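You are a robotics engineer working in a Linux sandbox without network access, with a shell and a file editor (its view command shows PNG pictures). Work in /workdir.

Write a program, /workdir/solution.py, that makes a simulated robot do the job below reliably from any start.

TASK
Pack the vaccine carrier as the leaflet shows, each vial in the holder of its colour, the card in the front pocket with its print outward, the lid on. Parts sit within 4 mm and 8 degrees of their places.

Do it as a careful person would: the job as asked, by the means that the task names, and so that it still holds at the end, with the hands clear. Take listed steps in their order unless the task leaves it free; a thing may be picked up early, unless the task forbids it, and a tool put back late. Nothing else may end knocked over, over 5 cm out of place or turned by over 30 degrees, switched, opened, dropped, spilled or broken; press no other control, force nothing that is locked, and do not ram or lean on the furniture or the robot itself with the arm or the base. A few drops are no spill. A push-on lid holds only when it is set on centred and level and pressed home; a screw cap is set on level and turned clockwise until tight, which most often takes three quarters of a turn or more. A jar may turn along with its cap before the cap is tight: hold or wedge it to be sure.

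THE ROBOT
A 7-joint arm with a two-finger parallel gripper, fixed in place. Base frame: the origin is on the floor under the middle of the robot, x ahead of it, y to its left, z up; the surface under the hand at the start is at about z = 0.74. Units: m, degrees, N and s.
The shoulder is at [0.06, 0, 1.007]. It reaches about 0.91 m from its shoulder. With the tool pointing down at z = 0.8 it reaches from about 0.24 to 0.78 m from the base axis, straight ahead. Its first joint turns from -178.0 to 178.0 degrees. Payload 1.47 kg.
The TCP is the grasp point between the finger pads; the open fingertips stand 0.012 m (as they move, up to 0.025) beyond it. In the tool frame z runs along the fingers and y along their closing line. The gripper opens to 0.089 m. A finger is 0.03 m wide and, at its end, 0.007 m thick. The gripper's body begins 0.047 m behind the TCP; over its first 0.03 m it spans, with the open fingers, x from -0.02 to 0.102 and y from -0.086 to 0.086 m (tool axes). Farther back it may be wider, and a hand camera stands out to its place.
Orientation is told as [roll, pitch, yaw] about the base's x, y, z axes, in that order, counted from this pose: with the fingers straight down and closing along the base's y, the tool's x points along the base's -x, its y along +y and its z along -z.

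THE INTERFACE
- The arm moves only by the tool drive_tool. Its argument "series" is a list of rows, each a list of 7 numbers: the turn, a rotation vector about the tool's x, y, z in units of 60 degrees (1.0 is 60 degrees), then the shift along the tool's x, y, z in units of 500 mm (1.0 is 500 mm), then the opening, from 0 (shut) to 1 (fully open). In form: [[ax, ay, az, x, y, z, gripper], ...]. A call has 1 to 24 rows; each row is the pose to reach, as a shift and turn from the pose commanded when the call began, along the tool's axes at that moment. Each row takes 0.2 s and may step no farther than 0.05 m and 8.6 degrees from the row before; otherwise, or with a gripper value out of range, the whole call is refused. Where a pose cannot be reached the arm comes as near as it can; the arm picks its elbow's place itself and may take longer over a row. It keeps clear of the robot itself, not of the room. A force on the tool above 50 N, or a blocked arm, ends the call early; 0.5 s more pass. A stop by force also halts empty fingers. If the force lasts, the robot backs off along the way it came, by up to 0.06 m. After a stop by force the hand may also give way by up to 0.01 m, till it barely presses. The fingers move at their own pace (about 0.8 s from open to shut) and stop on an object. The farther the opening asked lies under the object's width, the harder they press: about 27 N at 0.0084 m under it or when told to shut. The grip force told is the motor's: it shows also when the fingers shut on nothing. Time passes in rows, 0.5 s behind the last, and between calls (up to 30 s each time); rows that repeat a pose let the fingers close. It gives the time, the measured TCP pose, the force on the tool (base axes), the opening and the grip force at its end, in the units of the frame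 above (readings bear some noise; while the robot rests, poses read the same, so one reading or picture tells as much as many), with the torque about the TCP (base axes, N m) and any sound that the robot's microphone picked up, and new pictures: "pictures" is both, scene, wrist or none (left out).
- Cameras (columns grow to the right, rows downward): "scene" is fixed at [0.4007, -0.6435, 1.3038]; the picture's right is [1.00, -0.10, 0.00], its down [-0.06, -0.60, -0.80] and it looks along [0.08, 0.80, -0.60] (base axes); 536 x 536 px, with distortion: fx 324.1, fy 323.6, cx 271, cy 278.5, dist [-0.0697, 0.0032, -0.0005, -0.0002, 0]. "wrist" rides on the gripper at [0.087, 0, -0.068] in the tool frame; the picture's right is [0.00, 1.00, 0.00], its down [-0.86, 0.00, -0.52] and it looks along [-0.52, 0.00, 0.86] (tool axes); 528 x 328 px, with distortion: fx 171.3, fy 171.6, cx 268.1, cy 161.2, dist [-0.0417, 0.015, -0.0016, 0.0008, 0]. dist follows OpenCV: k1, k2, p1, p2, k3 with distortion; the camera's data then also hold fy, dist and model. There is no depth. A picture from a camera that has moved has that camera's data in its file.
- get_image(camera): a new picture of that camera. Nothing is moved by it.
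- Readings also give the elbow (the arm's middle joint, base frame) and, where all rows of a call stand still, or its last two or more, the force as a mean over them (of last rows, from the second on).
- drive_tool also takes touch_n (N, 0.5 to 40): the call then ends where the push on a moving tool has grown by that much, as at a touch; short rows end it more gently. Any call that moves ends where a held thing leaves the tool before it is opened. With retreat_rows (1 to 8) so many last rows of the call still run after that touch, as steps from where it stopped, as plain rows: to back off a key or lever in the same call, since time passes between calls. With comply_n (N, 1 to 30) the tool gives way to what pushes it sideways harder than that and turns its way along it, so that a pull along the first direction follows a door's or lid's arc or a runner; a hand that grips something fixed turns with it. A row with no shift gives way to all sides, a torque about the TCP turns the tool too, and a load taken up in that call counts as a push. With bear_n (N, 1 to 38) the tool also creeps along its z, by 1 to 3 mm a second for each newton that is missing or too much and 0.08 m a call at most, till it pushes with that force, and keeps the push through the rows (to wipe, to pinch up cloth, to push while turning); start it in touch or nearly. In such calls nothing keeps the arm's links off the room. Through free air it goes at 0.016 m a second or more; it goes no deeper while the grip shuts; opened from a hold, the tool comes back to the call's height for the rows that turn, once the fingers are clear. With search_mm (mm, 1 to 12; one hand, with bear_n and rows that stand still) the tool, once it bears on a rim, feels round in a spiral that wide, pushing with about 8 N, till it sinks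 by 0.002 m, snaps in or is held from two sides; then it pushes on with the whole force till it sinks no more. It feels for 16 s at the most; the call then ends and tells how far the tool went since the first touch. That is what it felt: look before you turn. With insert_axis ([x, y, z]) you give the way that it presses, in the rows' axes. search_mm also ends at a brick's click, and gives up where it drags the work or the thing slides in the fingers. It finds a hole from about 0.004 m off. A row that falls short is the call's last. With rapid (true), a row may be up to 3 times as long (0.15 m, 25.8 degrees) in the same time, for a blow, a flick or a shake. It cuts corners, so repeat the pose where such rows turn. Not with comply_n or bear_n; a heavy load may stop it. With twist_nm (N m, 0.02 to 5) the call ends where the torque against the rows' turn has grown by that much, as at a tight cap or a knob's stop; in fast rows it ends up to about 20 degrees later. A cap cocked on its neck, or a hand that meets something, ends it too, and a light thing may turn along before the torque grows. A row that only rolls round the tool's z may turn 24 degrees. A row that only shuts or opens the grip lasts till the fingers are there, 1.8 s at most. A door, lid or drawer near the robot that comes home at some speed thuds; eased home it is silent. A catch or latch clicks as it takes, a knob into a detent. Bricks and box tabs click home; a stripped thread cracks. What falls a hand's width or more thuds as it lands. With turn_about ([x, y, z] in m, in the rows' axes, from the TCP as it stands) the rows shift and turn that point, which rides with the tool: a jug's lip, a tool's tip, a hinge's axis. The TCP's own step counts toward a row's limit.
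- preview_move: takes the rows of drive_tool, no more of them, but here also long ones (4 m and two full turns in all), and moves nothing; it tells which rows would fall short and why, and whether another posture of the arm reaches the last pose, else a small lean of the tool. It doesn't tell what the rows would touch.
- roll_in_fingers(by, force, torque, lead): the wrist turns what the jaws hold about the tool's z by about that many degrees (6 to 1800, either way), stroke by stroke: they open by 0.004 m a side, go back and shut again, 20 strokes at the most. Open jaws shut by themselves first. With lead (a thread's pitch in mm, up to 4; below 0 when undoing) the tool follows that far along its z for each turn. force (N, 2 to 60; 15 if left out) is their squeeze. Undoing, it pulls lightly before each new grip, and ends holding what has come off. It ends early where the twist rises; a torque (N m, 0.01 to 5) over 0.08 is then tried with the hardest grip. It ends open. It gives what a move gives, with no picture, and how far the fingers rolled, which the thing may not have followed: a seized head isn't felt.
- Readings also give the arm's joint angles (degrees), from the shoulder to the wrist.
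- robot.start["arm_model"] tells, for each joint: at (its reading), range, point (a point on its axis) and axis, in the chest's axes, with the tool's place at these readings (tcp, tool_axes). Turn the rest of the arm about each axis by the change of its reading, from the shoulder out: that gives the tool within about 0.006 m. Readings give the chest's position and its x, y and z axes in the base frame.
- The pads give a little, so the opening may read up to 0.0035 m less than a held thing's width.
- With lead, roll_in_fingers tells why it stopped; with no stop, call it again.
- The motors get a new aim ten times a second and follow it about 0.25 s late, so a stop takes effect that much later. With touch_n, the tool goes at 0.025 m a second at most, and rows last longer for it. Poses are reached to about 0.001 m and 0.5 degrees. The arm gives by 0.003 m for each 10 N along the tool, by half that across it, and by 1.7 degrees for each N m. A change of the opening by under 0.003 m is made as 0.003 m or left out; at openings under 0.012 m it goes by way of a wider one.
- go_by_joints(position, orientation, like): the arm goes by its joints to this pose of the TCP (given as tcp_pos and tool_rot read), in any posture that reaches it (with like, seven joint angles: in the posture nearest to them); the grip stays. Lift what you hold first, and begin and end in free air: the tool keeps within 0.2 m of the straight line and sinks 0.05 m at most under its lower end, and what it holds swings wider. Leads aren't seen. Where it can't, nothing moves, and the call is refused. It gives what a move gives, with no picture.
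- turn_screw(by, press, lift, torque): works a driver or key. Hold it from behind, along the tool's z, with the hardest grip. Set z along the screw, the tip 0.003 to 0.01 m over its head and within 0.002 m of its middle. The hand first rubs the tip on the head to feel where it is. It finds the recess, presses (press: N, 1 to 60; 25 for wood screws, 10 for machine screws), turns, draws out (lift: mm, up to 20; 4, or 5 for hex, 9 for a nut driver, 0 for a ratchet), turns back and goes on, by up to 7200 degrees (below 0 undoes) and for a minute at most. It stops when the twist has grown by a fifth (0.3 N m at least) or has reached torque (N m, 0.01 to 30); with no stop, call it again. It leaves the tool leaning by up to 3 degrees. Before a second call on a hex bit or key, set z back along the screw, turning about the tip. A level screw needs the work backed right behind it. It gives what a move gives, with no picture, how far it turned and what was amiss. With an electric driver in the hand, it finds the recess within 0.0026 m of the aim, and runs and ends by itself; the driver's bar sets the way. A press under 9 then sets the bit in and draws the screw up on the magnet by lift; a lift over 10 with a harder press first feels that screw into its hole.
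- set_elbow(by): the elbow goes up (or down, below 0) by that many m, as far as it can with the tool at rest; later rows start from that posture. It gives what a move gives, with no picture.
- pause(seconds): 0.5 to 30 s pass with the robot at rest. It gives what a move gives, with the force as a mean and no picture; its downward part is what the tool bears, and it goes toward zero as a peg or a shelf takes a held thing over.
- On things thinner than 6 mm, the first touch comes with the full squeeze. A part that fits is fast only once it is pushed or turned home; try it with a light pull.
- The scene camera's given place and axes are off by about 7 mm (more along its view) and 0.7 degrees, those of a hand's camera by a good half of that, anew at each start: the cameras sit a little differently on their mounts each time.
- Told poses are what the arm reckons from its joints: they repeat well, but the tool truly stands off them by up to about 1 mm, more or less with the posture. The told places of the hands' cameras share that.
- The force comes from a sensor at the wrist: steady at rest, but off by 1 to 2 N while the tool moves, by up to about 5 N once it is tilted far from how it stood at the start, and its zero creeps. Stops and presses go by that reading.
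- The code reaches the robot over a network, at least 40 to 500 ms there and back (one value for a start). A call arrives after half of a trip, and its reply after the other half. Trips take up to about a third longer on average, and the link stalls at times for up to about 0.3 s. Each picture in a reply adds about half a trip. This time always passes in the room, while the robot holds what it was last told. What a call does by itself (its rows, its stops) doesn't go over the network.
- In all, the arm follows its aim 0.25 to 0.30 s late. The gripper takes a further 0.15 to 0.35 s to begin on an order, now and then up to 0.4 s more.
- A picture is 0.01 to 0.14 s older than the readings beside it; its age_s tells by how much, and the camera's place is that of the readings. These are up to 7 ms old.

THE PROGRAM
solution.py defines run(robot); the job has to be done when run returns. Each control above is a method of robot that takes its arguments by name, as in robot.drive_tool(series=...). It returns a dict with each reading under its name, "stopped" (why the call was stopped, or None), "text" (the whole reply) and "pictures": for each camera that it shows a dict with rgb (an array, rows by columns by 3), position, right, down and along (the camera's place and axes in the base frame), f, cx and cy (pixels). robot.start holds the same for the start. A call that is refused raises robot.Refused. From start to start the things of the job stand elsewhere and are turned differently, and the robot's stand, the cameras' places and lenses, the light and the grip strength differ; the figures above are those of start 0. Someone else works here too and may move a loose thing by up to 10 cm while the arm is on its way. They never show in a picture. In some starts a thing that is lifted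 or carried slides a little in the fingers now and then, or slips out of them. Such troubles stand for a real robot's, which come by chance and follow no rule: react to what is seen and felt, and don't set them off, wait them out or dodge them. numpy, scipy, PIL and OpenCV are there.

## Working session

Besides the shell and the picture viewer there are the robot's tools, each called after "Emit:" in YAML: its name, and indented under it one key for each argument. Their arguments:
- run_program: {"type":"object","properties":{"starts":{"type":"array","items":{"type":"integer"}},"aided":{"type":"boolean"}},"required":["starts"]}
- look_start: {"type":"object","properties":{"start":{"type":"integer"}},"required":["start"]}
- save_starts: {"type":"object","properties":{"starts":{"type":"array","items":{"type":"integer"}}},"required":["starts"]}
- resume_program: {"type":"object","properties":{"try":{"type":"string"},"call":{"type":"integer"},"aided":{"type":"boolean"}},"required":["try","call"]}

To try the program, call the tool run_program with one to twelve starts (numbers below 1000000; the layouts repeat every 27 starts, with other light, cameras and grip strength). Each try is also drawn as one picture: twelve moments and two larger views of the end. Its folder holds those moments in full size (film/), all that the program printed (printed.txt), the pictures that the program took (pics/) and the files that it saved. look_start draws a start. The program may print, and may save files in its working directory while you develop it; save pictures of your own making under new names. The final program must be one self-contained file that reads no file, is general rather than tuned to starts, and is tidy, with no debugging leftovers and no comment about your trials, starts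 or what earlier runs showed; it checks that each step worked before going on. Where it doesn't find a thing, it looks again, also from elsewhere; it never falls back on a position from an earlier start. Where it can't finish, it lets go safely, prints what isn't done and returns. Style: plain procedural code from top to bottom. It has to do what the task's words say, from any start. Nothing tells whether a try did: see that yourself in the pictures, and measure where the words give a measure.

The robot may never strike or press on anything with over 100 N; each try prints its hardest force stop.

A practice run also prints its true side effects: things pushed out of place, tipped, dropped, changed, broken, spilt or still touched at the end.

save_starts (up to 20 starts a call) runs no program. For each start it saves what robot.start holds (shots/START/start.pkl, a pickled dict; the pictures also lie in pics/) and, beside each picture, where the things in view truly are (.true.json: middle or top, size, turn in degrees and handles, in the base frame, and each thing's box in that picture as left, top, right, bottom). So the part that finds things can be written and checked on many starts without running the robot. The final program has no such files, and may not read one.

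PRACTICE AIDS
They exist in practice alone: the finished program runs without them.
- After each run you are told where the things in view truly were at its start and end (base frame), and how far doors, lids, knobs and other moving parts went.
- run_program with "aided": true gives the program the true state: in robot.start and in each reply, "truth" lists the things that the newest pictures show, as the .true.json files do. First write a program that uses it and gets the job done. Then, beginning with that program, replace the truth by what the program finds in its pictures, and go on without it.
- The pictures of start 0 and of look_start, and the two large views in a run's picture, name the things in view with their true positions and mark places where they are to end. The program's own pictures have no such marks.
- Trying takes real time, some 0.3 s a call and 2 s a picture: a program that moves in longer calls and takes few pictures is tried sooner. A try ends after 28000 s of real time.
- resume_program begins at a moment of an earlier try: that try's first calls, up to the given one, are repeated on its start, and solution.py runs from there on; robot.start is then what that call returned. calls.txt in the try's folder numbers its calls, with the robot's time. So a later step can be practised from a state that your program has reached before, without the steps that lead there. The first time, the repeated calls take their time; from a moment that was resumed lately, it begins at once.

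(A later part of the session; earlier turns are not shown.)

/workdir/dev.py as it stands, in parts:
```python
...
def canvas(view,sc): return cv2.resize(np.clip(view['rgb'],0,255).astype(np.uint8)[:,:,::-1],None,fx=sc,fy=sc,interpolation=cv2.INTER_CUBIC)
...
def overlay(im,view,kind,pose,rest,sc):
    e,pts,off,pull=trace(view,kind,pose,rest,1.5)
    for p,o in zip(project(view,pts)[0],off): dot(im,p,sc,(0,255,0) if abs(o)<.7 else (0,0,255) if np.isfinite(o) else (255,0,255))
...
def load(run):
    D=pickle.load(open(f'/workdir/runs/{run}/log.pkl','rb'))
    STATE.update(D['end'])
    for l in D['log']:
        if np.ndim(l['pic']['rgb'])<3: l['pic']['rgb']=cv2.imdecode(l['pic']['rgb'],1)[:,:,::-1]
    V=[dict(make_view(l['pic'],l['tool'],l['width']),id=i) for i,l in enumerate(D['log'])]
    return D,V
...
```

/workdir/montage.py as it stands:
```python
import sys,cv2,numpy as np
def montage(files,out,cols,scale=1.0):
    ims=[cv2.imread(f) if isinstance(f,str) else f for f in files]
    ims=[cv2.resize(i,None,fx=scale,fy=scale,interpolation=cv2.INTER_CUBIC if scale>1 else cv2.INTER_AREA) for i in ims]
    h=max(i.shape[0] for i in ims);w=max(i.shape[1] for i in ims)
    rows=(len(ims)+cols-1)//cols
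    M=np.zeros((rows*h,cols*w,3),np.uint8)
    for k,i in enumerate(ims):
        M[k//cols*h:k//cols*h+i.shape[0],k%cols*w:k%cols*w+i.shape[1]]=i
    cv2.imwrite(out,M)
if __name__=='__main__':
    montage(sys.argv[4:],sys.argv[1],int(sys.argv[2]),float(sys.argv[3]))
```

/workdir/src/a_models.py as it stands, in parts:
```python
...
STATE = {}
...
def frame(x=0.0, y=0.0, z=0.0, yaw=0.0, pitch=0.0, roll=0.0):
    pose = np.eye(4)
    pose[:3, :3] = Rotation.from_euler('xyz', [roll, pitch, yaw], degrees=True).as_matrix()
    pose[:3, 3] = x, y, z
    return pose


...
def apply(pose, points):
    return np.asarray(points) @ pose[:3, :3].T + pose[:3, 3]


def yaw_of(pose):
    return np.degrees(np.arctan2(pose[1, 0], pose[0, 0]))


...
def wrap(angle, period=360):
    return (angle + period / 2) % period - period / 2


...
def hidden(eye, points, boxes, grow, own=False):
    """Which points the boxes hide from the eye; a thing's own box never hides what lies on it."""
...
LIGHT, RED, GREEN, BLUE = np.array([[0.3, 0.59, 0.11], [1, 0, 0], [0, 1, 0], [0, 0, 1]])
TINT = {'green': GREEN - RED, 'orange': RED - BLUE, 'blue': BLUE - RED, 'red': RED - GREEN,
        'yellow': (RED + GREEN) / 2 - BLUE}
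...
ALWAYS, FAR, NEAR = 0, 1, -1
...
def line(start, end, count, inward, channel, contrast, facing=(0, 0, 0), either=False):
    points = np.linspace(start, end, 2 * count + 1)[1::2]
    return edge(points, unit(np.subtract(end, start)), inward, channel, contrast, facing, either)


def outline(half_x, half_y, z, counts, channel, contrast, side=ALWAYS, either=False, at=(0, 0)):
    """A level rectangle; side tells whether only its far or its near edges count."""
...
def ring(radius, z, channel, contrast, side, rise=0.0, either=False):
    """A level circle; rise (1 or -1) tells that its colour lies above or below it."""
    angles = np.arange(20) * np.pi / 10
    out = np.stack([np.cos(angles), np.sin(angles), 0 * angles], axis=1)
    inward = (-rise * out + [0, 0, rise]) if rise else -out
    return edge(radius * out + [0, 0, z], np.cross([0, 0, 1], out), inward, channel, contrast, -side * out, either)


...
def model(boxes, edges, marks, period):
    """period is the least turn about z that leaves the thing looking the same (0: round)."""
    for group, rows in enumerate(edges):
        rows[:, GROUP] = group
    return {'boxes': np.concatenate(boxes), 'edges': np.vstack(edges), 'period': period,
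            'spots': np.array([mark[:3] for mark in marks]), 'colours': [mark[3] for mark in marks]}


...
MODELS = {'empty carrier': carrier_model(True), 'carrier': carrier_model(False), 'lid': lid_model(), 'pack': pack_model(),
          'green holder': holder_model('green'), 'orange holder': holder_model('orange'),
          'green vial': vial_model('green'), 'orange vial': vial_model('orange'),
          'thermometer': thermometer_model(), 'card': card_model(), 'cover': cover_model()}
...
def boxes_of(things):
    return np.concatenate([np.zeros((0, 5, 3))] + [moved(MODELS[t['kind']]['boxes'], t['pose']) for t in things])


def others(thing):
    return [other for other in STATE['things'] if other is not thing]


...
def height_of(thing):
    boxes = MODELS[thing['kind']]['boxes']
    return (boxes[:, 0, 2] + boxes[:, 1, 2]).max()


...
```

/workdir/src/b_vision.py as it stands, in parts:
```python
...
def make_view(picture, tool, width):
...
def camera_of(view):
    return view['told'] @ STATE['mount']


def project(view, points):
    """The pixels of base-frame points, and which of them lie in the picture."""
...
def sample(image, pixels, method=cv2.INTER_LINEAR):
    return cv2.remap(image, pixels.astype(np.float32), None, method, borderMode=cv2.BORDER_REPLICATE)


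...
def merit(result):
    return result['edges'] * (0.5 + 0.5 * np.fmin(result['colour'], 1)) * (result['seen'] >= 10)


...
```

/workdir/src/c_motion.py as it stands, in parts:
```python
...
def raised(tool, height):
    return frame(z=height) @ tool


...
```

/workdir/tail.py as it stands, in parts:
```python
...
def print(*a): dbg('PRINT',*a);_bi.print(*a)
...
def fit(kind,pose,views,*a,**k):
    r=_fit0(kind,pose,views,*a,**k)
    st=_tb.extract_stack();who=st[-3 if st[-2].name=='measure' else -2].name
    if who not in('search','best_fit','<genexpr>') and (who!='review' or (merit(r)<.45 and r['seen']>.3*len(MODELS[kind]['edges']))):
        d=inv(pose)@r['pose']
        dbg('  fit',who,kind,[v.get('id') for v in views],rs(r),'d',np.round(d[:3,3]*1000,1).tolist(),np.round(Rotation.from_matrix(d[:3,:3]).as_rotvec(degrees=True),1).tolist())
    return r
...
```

View /workdir/v/a.png

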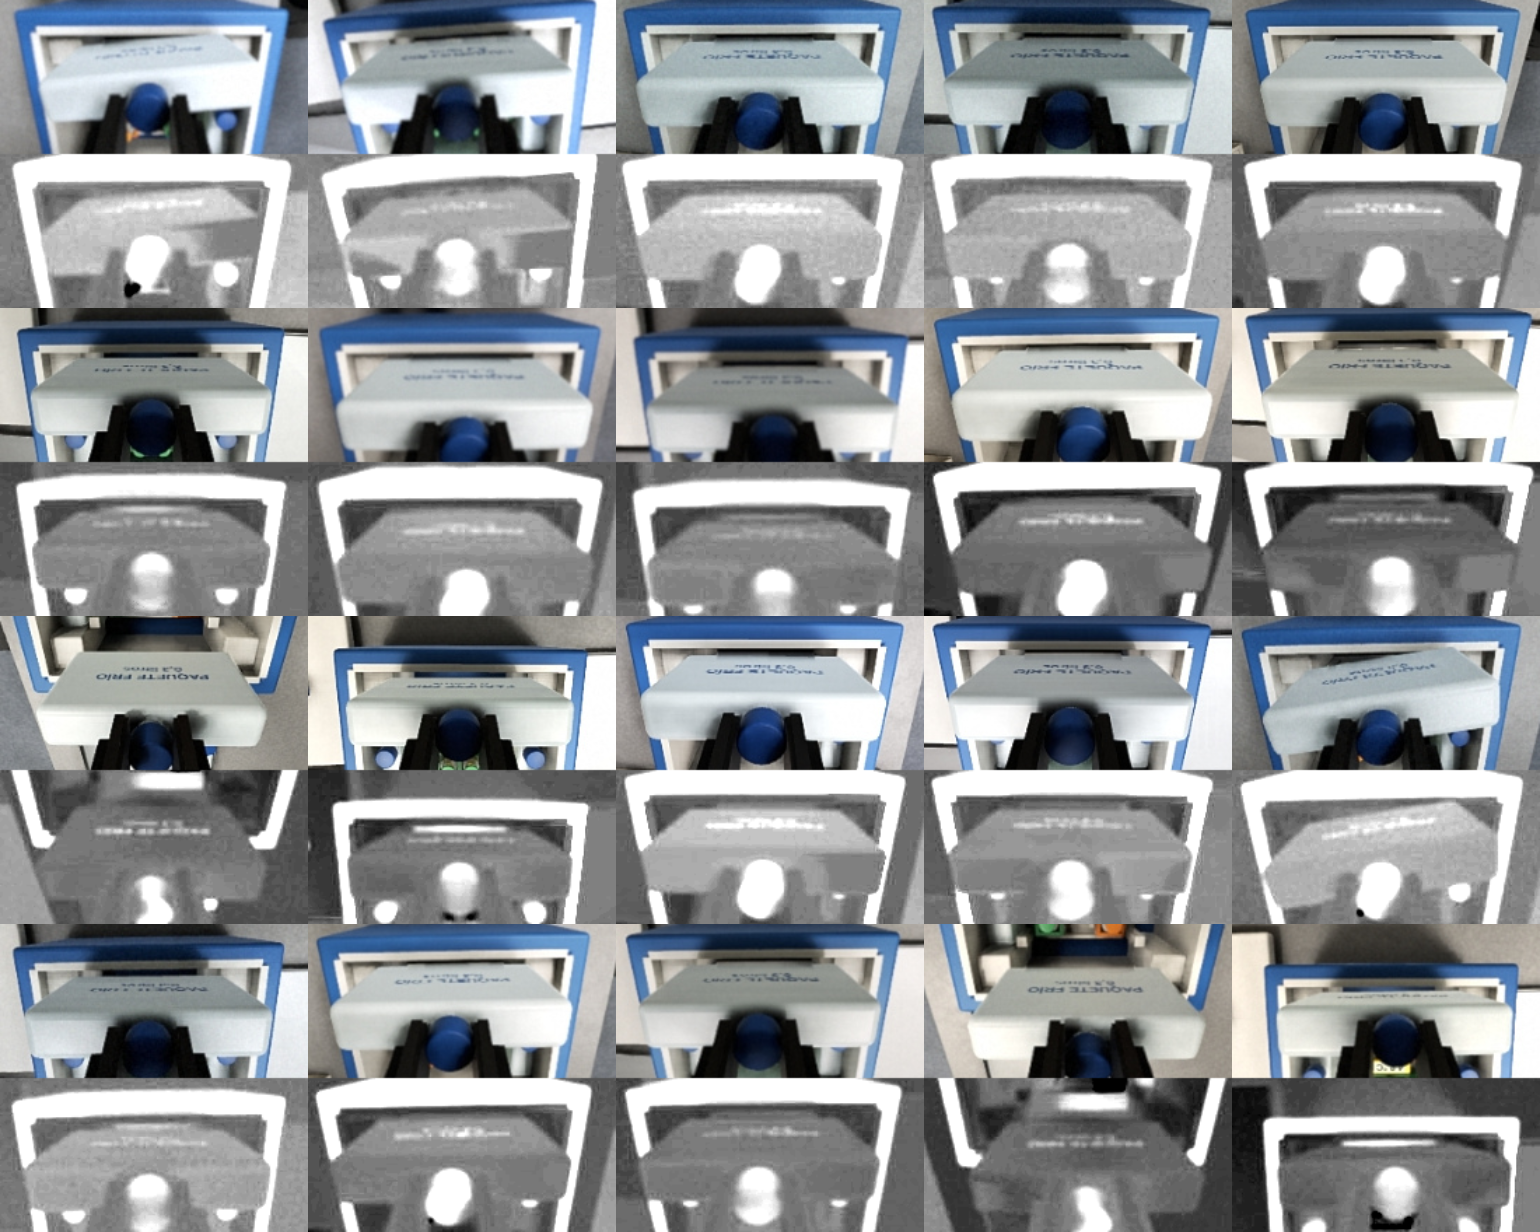

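```bash
cd /workdir && cat > t11.py <<'E'
from dev import *
import os
def cases(kind,word):
    out=[]
    for run in sorted(os.path.basename(d) for d in glob.glob('runs/0*')):
        if run[:3] not in RUNS or not os.path.exists(f'runs/{run}/log.pkl'): continue
        D=pickle.load(open(f'runs/{run}/log.pkl','rb'))
        for i,l in enumerate(D['log']):
            h=l['state']['held']
            if not h or h['kind']!=kind or not l['truth'] or 'line_up' not in l['who'].split('/')[-1]: continue
            c=apply(h['pose'],[0,0,height_of(h)/2]);T=[t for t in l['truth'] if word in t['name'] and norm(np.array(t['centre'])-c)<.03]
            if not T: continue
            pic=dict(l['pic']);pic['rgb']=cv2.imdecode(pic['rgb'],1)[:,:,::-1] if np.ndim(pic['rgb'])<3 else pic['rgb']
            out.append((run,i,pic,l['tool'],l['width'],l['state'],T[0]))
    return out
RUNS=['016','017','021']
if __name__=='__main__':
    C=cases('pack','pack');pickle.dump(C,open('packs.pkl','wb'));print(len(C),C[0][-1])
E
python3 t11.py
cat > t12.py <<'E'
from dev import *
C=pickle.load(open('packs.pkl','rb'))
def true_of(h,T):
    tw=wrap(T['turn'] -90- yaw_of(h['pose']),180);dz=(T['centre'][2]-apply(h['pose'],[0,0,.055])[2])*1000
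    return tw,dz
def score(fn,verbose=True):
    E=[]
    for run,i,pic,tool,w,st,T in C:
        STATE.update(st);STATE['tool']=tool;h=st['held'];v=make_view(pic,tool,w)
        tw,dz=true_of(h,T);r=fn(h,v);d=inv(h['pose'])@r['pose']
        e=(yaw_of(d)-tw,d[2,3]*1000-dz,merit(r));E.append(e)
        if verbose and (abs(tw)>1.5 or abs(e[0])>1.3 or abs(dz)>3): print(run,i,'true tw %.1f dz %.1f tilt %d | got %.1f %.1f dx %.1f merit %.2f'%(tw,dz,T['tilt'],yaw_of(d),d[2,3]*1000,d[0,3]*1000,merit(r)))
    E=np.array(E);print('n',len(E),'twist err mean %.2f sd %.2f max %.1f; dz err mean %.1f sd %.1f max %.1f; merit min %.2f med %.2f'%(E[:,0].mean(),E[:,0].std(),abs(E[:,0]).max(),E[:,1].mean(),E[:,1].std(),abs(E[:,1]).max(),E[:,2].min(),np.median(E[:,2])))
if __name__=='__main__': score(fit_held)
E
python3 t12.py
```

```text
93 {'name': 'coolant pack', 'centre': [0.562, 0.19, 0.957], 'size': [0.133, 0.03, 0.11], 'yaw': -91.0, 'tilt': 0, 'foot_top_z': [0.902, 1.012]}Traceback (most recent call last):
  File "/workdir/t12.py", line 14, in <module>
    if __name__=='__main__': score(fit_held)
                             ~~~~~^^^^^^^^^^
  File "/workdir/t12.py", line 10, in score
    tw,dz=true_of(h,T);r=fn(h,v);d=inv(h['pose'])@r['pose']
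          ~~~~~~~^^^^^
  File "/workdir/t12.py", line 4, in true_of
    tw=wrap(T['turn'] -90- yaw_of(h['pose']),180);dz=(T['centre'][2]-apply(h['pose'],[0,0,.055])[2])*1000
            ~^^^^^^^^
KeyError: 'turn'
```

```bash
cd /workdir && sed -i "s/T\['turn'\]/T['yaw']/" t12.py && python3 t12.py
```

```text
016_start21 77 true tw 0.9 dz -3.3 tilt 0 | got 1.0 -0.8 dx -1.8 merit 0.79
016_start21 87 true tw 1.1 dz 0.8 tilt 0 | got -0.3 0.4 dx 2.6 merit 0.63
016_start8 68 true tw 8.9 dz -6.0 tilt 0 | got 8.3 -5.9 dx -0.3 merit 0.70
016_start8 69 true tw 8.9 dz -6.5 tilt 1 | got 8.4 -6.0 dx -0.5 merit 0.68
016_start8 70 true tw 8.9 dz -6.0 tilt 1 | got 8.3 -5.8 dx 0.1 merit 0.67
016_start8 71 true tw 8.9 dz -6.0 tilt 1 | got 8.3 -5.6 dx 0.2 merit 0.70
016_start8 72 true tw 8.9 dz -6.2 tilt 0 | got 8.4 -5.8 dx 0.3 merit 0.70
016_start8 73 true tw 8.9 dz -6.3 tilt 1 | got 8.8 -5.6 dx 0.7 merit 0.70
017_start10 77 true tw 0.4 dz -3.6 tilt 0 | got 0.1 -3.7 dx -0.7 merit 0.73
017_start11 94 true tw 0.7 dz -3.8 tilt 0 | got -0.2 -1.9 dx 0.5 merit 0.86
017_start14 78 true tw 1.6 dz -7.7 tilt 0 | got 1.7 -4.9 dx 3.0 merit 0.64
017_start21 77 true tw 3.9 dz -10.4 tilt 0 | got 1.5 -10.3 dx -0.1 merit 0.77
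017_start21 78 true tw 3.9 dz -10.9 tilt 0 | got 2.4 -9.7 dx 0.3 merit 0.82
017_start21 79 true tw 1.0 dz -10.6 tilt 0 | got 0.0 -8.5 dx 1.4 merit 0.72
021_start21 68 true tw 5.9 dz -12.9 tilt 0 | got 5.9 -10.2 dx 0.1 merit 0.61
021_start21 69 true tw -0.1 dz -12.6 tilt 0 | got -0.1 -7.8 dx 0.6 merit 0.85
021_start21 75 true tw 0.9 dz -3.6 tilt 0 | got 0.2 -3.2 dx 1.7 merit 0.61
021_start21 79 true tw 4.2 dz -6.7 tilt 0 | got 1.8 -2.5 dx -1.6 merit 0.45
021_start21 80 true tw 4.2 dz -6.6 tilt 4 | got 0.6 -0.3 dx -1.6 merit 0.39
021_start21 81 true tw 4.9 dz -5.7 tilt 4 | got 1.3 -2.2 dx -0.5 merit 0.51
021_start21 82 true tw 3.8 dz -5.8 tilt 5 | got -0.0 -1.9 dx -2.0 merit 0.40
021_start21 83 true tw 4.8 dz -6.4 tilt 5 | got -0.2 -2.2 dx -1.7 merit 0.42
021_start21 84 true tw 4.8 dz -6.5 tilt 6 | got 1.1 -2.2 dx 1.9 merit 0.44
021_start21 91 true tw 3.6 dz -5.7 tilt 0 | got 3.9 -1.7 dx 1.5 merit 0.49
021_start21 92 true tw -0.1 dz -5.0 tilt 0 | got 0.1 -4.2 dx 1.2 merit 0.67
n 93 twist err mean -0.50 sd 1.00 max 5.1; dz err mean 0.5 sd 1.6 max 6.3; merit min 0.31 med 0.69
```

```bash
cd /workdir && cat > t13.py <<'E'
from t12 import *
import dev
def variant(name):
    cap=ring(0.0106,0.1093,TINT['blue'],35,FAR)
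    top=outline(0.014,0.0658,0.0848,(4,12),LIGHT,20)
    bot=outline(0.0145,0.066,0.004,(4,12),LIGHT,15,NEAR,either=True)
    fare=outline(0.014,0.0658,0.0848,(4,12),LIGHT,20,FAR,either=True)
    neare=outline(0.014,0.0658,0.0848,(4,12),LIGHT,12,NEAR)
    fart=outline(0.014,0.0658,0.0848,(4,12),TINT['blue'],10,FAR)
    bott=outline(0.0145,0.066,0.004,(4,12),-TINT['blue'],10,NEAR)
    sides=np.vstack([line((x,y,.012),(x,y,.07),8,(0,-y,0),TINT['blue'],10,(x,0,0)) for x in(-.0135,.0135) for y in(-.0655,.0655)])
    E={'a':[cap,top,bot],'b':[cap,top,bot,sides],'c':[cap,fare,neare,bot,sides],'d':[cap,fart,neare,bot,sides],'e':[cap,top,fart,bot,bott,sides],'f':[cap,fare,bot,sides]}[name]
    m=MODELS['pack'];MODELS['pack']=dict(m,edges=model([m['boxes']],E,[(0,0,0,'blue')],180)['edges'])
def mk(tw,sl,spans,margin):
    def fn(h,v):
        rest=boxes_of(others(h));fr=(0.002,0.0003,0.004,0.7,1,5);pv=v['tool']@frame(z=.015)
        R=[fit('pack',raised(h['pose']@frame(yaw=t),-s),[v],rest,fr,pv,spans=spans) for s in sl for t in tw]
        b=max(R,key=merit);return b if merit(b)>merit(R[0])+margin else R[0]
    return fn
if __name__=='__main__':
  for n in sys.argv[1]:
    variant(n)
    print(n,end=' ');score(mk((0,-12,-8,-4,4,8,12),(0,.004,.008,.012),(3,2,1.5),.1),False)
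E
(python3 t13.py abc > /tmp/o1 &  python3 t13.py def > /tmp/o2; wait); cat /tmp/o1 /tmp/o2
```

```text
a n 93 twist err mean -0.49 sd 0.99 max 5.1; dz err mean 0.4 sd 1.8 max 6.3; merit min 0.31 med 0.70
b n 93 twist err mean -0.58 sd 1.09 max 5.5; dz err mean 0.0 sd 1.5 max 5.5; merit min 0.31 med 0.64
c n 93 twist err mean -0.57 sd 1.07 max 5.7; dz err mean 0.1 sd 2.0 max 7.8; merit min 0.28 med 0.66
d n 93 twist err mean -0.64 sd 1.37 max 8.2; dz err mean 0.9 sd 2.6 max 8.4; merit min 0.25 med 0.54
e n 93 twist err mean -0.57 sd 1.13 max 6.1; dz err mean 0.3 sd 1.7 max 6.5; merit min 0.20 med 0.48
f n 93 twist err mean -0.61 sd 1.07 max 5.3; dz err mean 0.2 sd 1.7 max 7.9; merit min 0.30 med 0.68
```

```bash
cd /workdir && cat > t14.py <<'E'
from t12 import *
ims=[]
for run,i,pic,tool,w,st,T in C:
    if (run,i) in [('021_start21',79),('021_start21',91),('017_start21',77),('021_start21',87),('017_start14',78),('016_start8',68),('021_start21',68)]:
        STATE.update(st);STATE['tool']=tool;h=st['held'];v=make_view(pic,tool,w)
        tw,dz=true_of(h,T);P=raised(h['pose']@frame(yaw=tw),dz/1000)
        im=canvas(v,4);overlay(im,v,'pack',P,boxes_of(others(h)),4);ims.append(im[115*4:215*4,165*4:365*4])
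montage(ims,'v/a.png',2)
E
python3 t14.py
```

```text
(no output)
```

View /workdir/v/a.png

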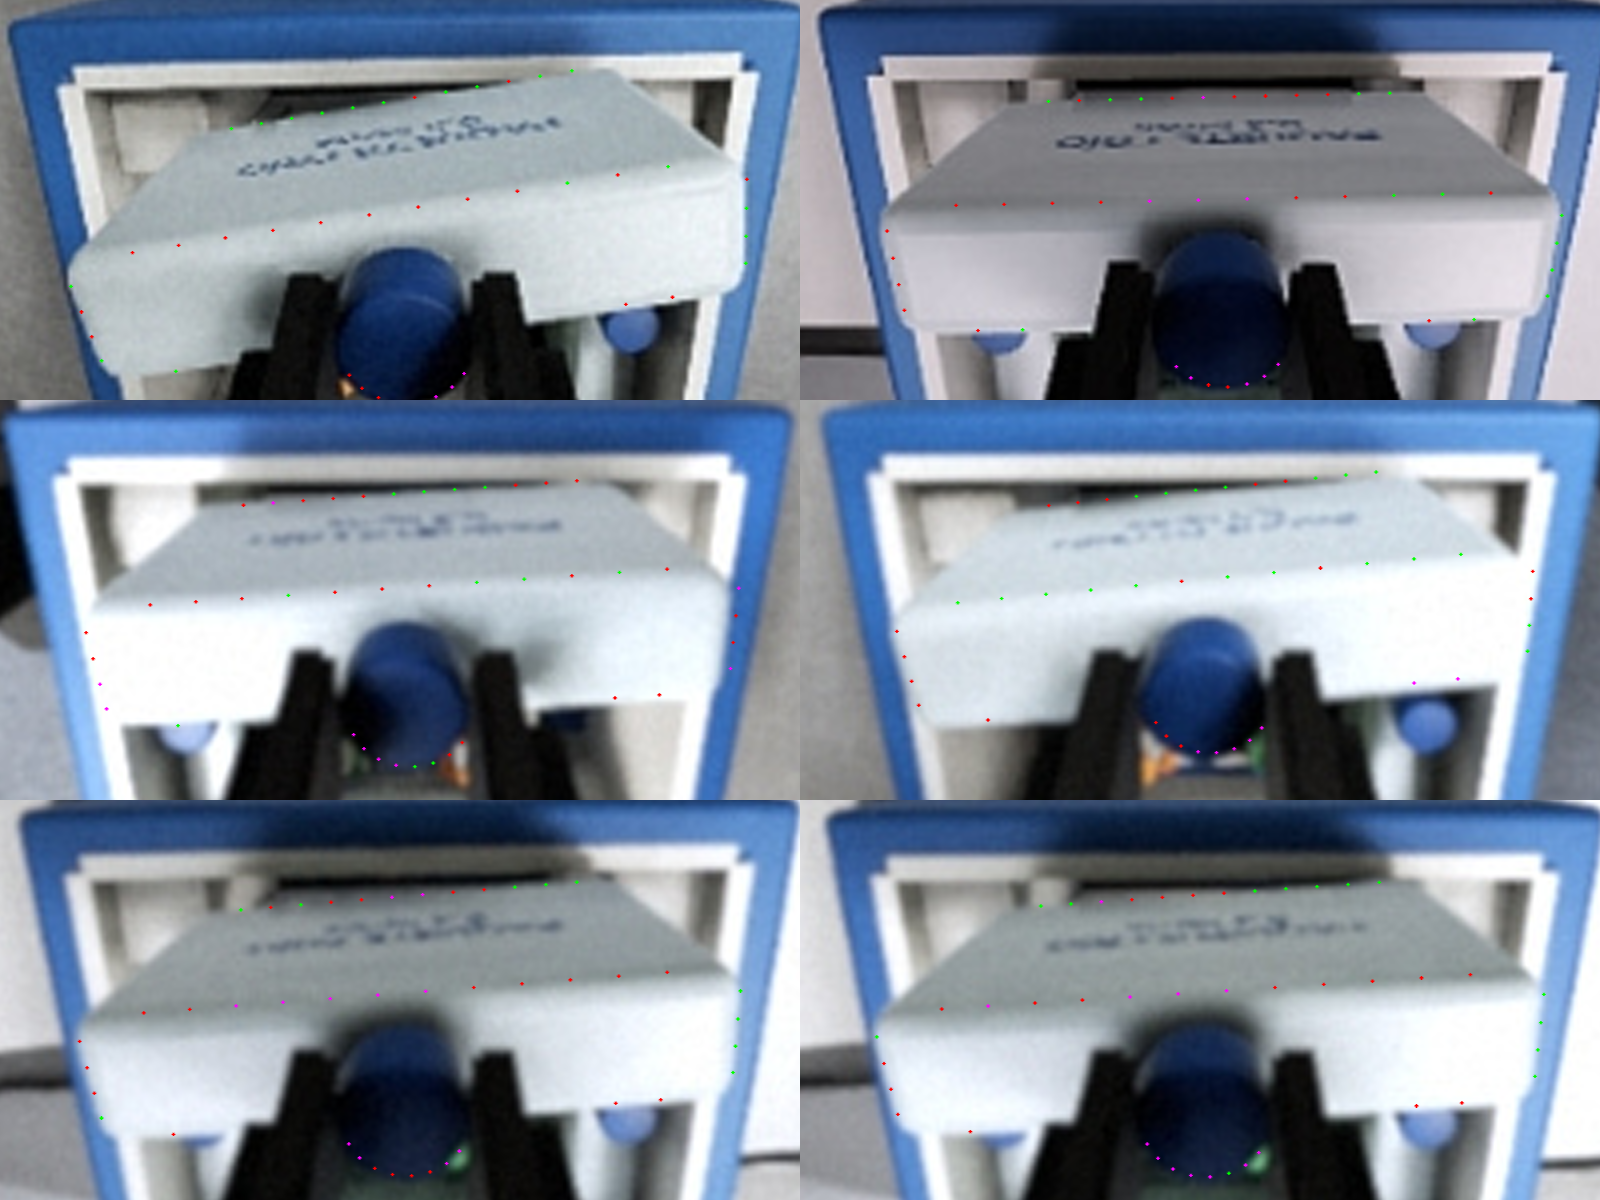

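```bash
cd /workdir && cat > t15.py <<'E'
from t12 import *
def twist_of(thing,view,zlo=.02,far=-.010,half=.055,ch=RED,power=2,blur=0):
    side=np.sign(apply(inv(thing['pose']),camera_of(view)[:3,3])[0])
    eye=apply(inv(thing['pose']),camera_of(view)[:3,3])
    # everything is projected on the plane of the broad face, continued upward
    zs=np.arange(zlo,.086,.0015);xs=np.arange(.015,far,-.0006)
    section=np.array([(side*.015,z) for z in zs]+[(side*x,.086) for x in xs])
    ys=np.linspace(-half,half,56)
    P=np.stack(np.broadcast_arrays(section[:,None,0],ys[None],section[:,None,1]),-1)
    img=view['rgb']@np.float32(ch);S=[];tw=np.arange(-15,15.1,.5)
    for t in tw:
        Q=apply(thing['pose']@frame(yaw=t),P);px=project(view,Q)[0]
        free=~hidden(camera_of(view)[:3,3],Q.reshape(-1,3),view['hand'],.003).reshape(Q.shape[:2])&((abs(ys)>.02)|(section[:,1:]<.08))
        I=sample(img,px,cv2.INTER_CUBIC);g=(I[2:]-I[:-2])*free[2:]*free[:-2]
        S.append((abs(g.mean(1))**power).sum())
    return tw[np.argmax(S)],np.array(S)
def mk(**k):
    def fn(h,v):
        t,S=twist_of(h,v,**k);return dict(pose=h['pose']@frame(yaw=t),edges=1-np.median(S)/S.max(),colour=1,seen=99)
    return fn
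if __name__=='__main__':
  for k in eval(sys.argv[1]):
    print(k,end=' ');score(mk(**k),len(sys.argv)>2)
E
(python3 t15.py "[{},dict(far=.005),dict(far=-.02)]" > /tmp/o1 &  python3 t15.py "[dict(zlo=.07),dict(zlo=.07,far=-.02),dict(power=3)]" > /tmp/o2; wait); cat /tmp/o1 /tmp/o2
```

```text
{} n 93 twist err mean -0.34 sd 2.37 max 13.4; dz err mean 1.8 sd 3.4 max 12.9; merit min 0.20 med 0.69
{'far': 0.005} n 93 twist err mean -0.40 sd 1.84 max 17.4; dz err mean 1.8 sd 3.4 max 12.9; merit min 0.34 med 0.78
{'far': -0.02} n 93 twist err mean -0.23 sd 0.36 max 0.9; dz err mean 1.8 sd 3.4 max 12.9; merit min 0.33 med 0.73
{'zlo': 0.07} n 93 twist err mean -0.80 sd 3.51 max 13.9; dz err mean 1.8 sd 3.4 max 12.9; merit min 0.31 med 0.49
{'zlo': 0.07, 'far': -0.02} n 93 twist err mean -0.26 sd 0.50 max 2.1; dz err mean 1.8 sd 3.4 max 12.9; merit min 0.33 med 0.61
{'power': 3} n 93 twist err mean -0.04 sd 1.41 max 12.8; dz err mean 1.8 sd 3.4 max 12.9; merit min 0.34 med 0.87
```

```bash
cd /workdir && cat > t16.py <<'E'
from t12 import *
def twist_of(thing,view,zlo=.02,far=-.02,half=.055,ch=RED,cap=.02,grow=.003,clip=999,prior=0):
    side=np.sign(apply(inv(thing['pose']),camera_of(view)[:3,3])[0])
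    section=np.vstack([np.linspace((.015,0,zlo),(.015,0,.086),45),np.linspace((.015,0,.086),(far,0,.086),58)])*[side,1,1]
    P=section[:,None]+np.linspace((0,-half,0),(0,half,0),56)
    img=view['rgb']@np.float32(ch);S=[];tw=np.arange(-15,15.1,.5)
    for t in tw:
        Q=apply(thing['pose']@frame(yaw=t),P);px=project(view,Q)[0]
        free=~hidden(camera_of(view)[:3,3],Q.reshape(-1,3),view['hand'],grow).reshape(Q.shape[:2])&((abs(P[...,1])>cap)|(P[...,2]<.08))
        I=sample(img,px,cv2.INTER_CUBIC);g=np.clip(I[2:]-I[:-2],-clip,clip)*free[2:]*free[:-2]
        S.append((g.mean(1)**2).sum())
    return tw,np.array(S)*np.exp(-prior*(tw/15)**2)
for k in eval(sys.argv[1]):
    R=[];E=[]
    for run,i,pic,tool,w,st,T in C:
        STATE.update(st);h=st['held'];v=make_view(pic,tool,w);t0,_=true_of(h,T)
        tw,S=twist_of(h,v,**k);R.append(S[abs(tw-t0)>3].max()/S[abs(tw-t0)<=1.5].max());E.append(tw[S.argmax()]-t0)
    print(k,'sd %.2f max %.1f'%(np.std(E),np.abs(E).max()),'rival ratios',np.sort(R)[-6:].round(2),'med %.2f'%np.median(R))
E
(python3 t16.py "[{},dict(clip=10),dict(clip=5),dict(cap=.03)]" > /tmp/o1 &  python3 t16.py "[dict(far=-.025),dict(grow=.005),dict(zlo=.012),dict(clip=20,half=.06)]" > /tmp/o2; wait); cat /tmp/o1 /tmp/o2
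```

```text
{} sd 0.37 max 0.9 rival ratios [0.69 0.69 0.69 0.73 0.73 0.91] med 0.46
{'clip': 10} sd 0.45 max 2.2 rival ratios [0.64 0.65 0.65 0.66 0.69 0.9 ] med 0.50
{'clip': 5} sd 0.40 max 1.1 rival ratios [0.67 0.67 0.67 0.68 0.7  0.71] med 0.50
{'cap': 0.03} sd 0.45 max 2.7 rival ratios [0.69 0.7  0.72 0.72 0.74 0.98] med 0.47
{'far': -0.025} sd 0.37 max 0.9 rival ratios [0.71 0.71 0.72 0.74 0.74 0.89] med 0.48
{'grow': 0.005} sd 0.47 max 2.7 rival ratios [0.72 0.75 0.79 0.81 0.87 1.05] med 0.45
{'zlo': 0.012} sd 0.38 max 0.9 rival ratios [0.78 0.79 0.79 0.81 0.87 0.99] med 0.56
{'clip': 20, 'half': 0.06} sd 0.40 max 1.2 rival ratios [0.63 0.63 0.65 0.68 0.76 0.81] med 0.50
```

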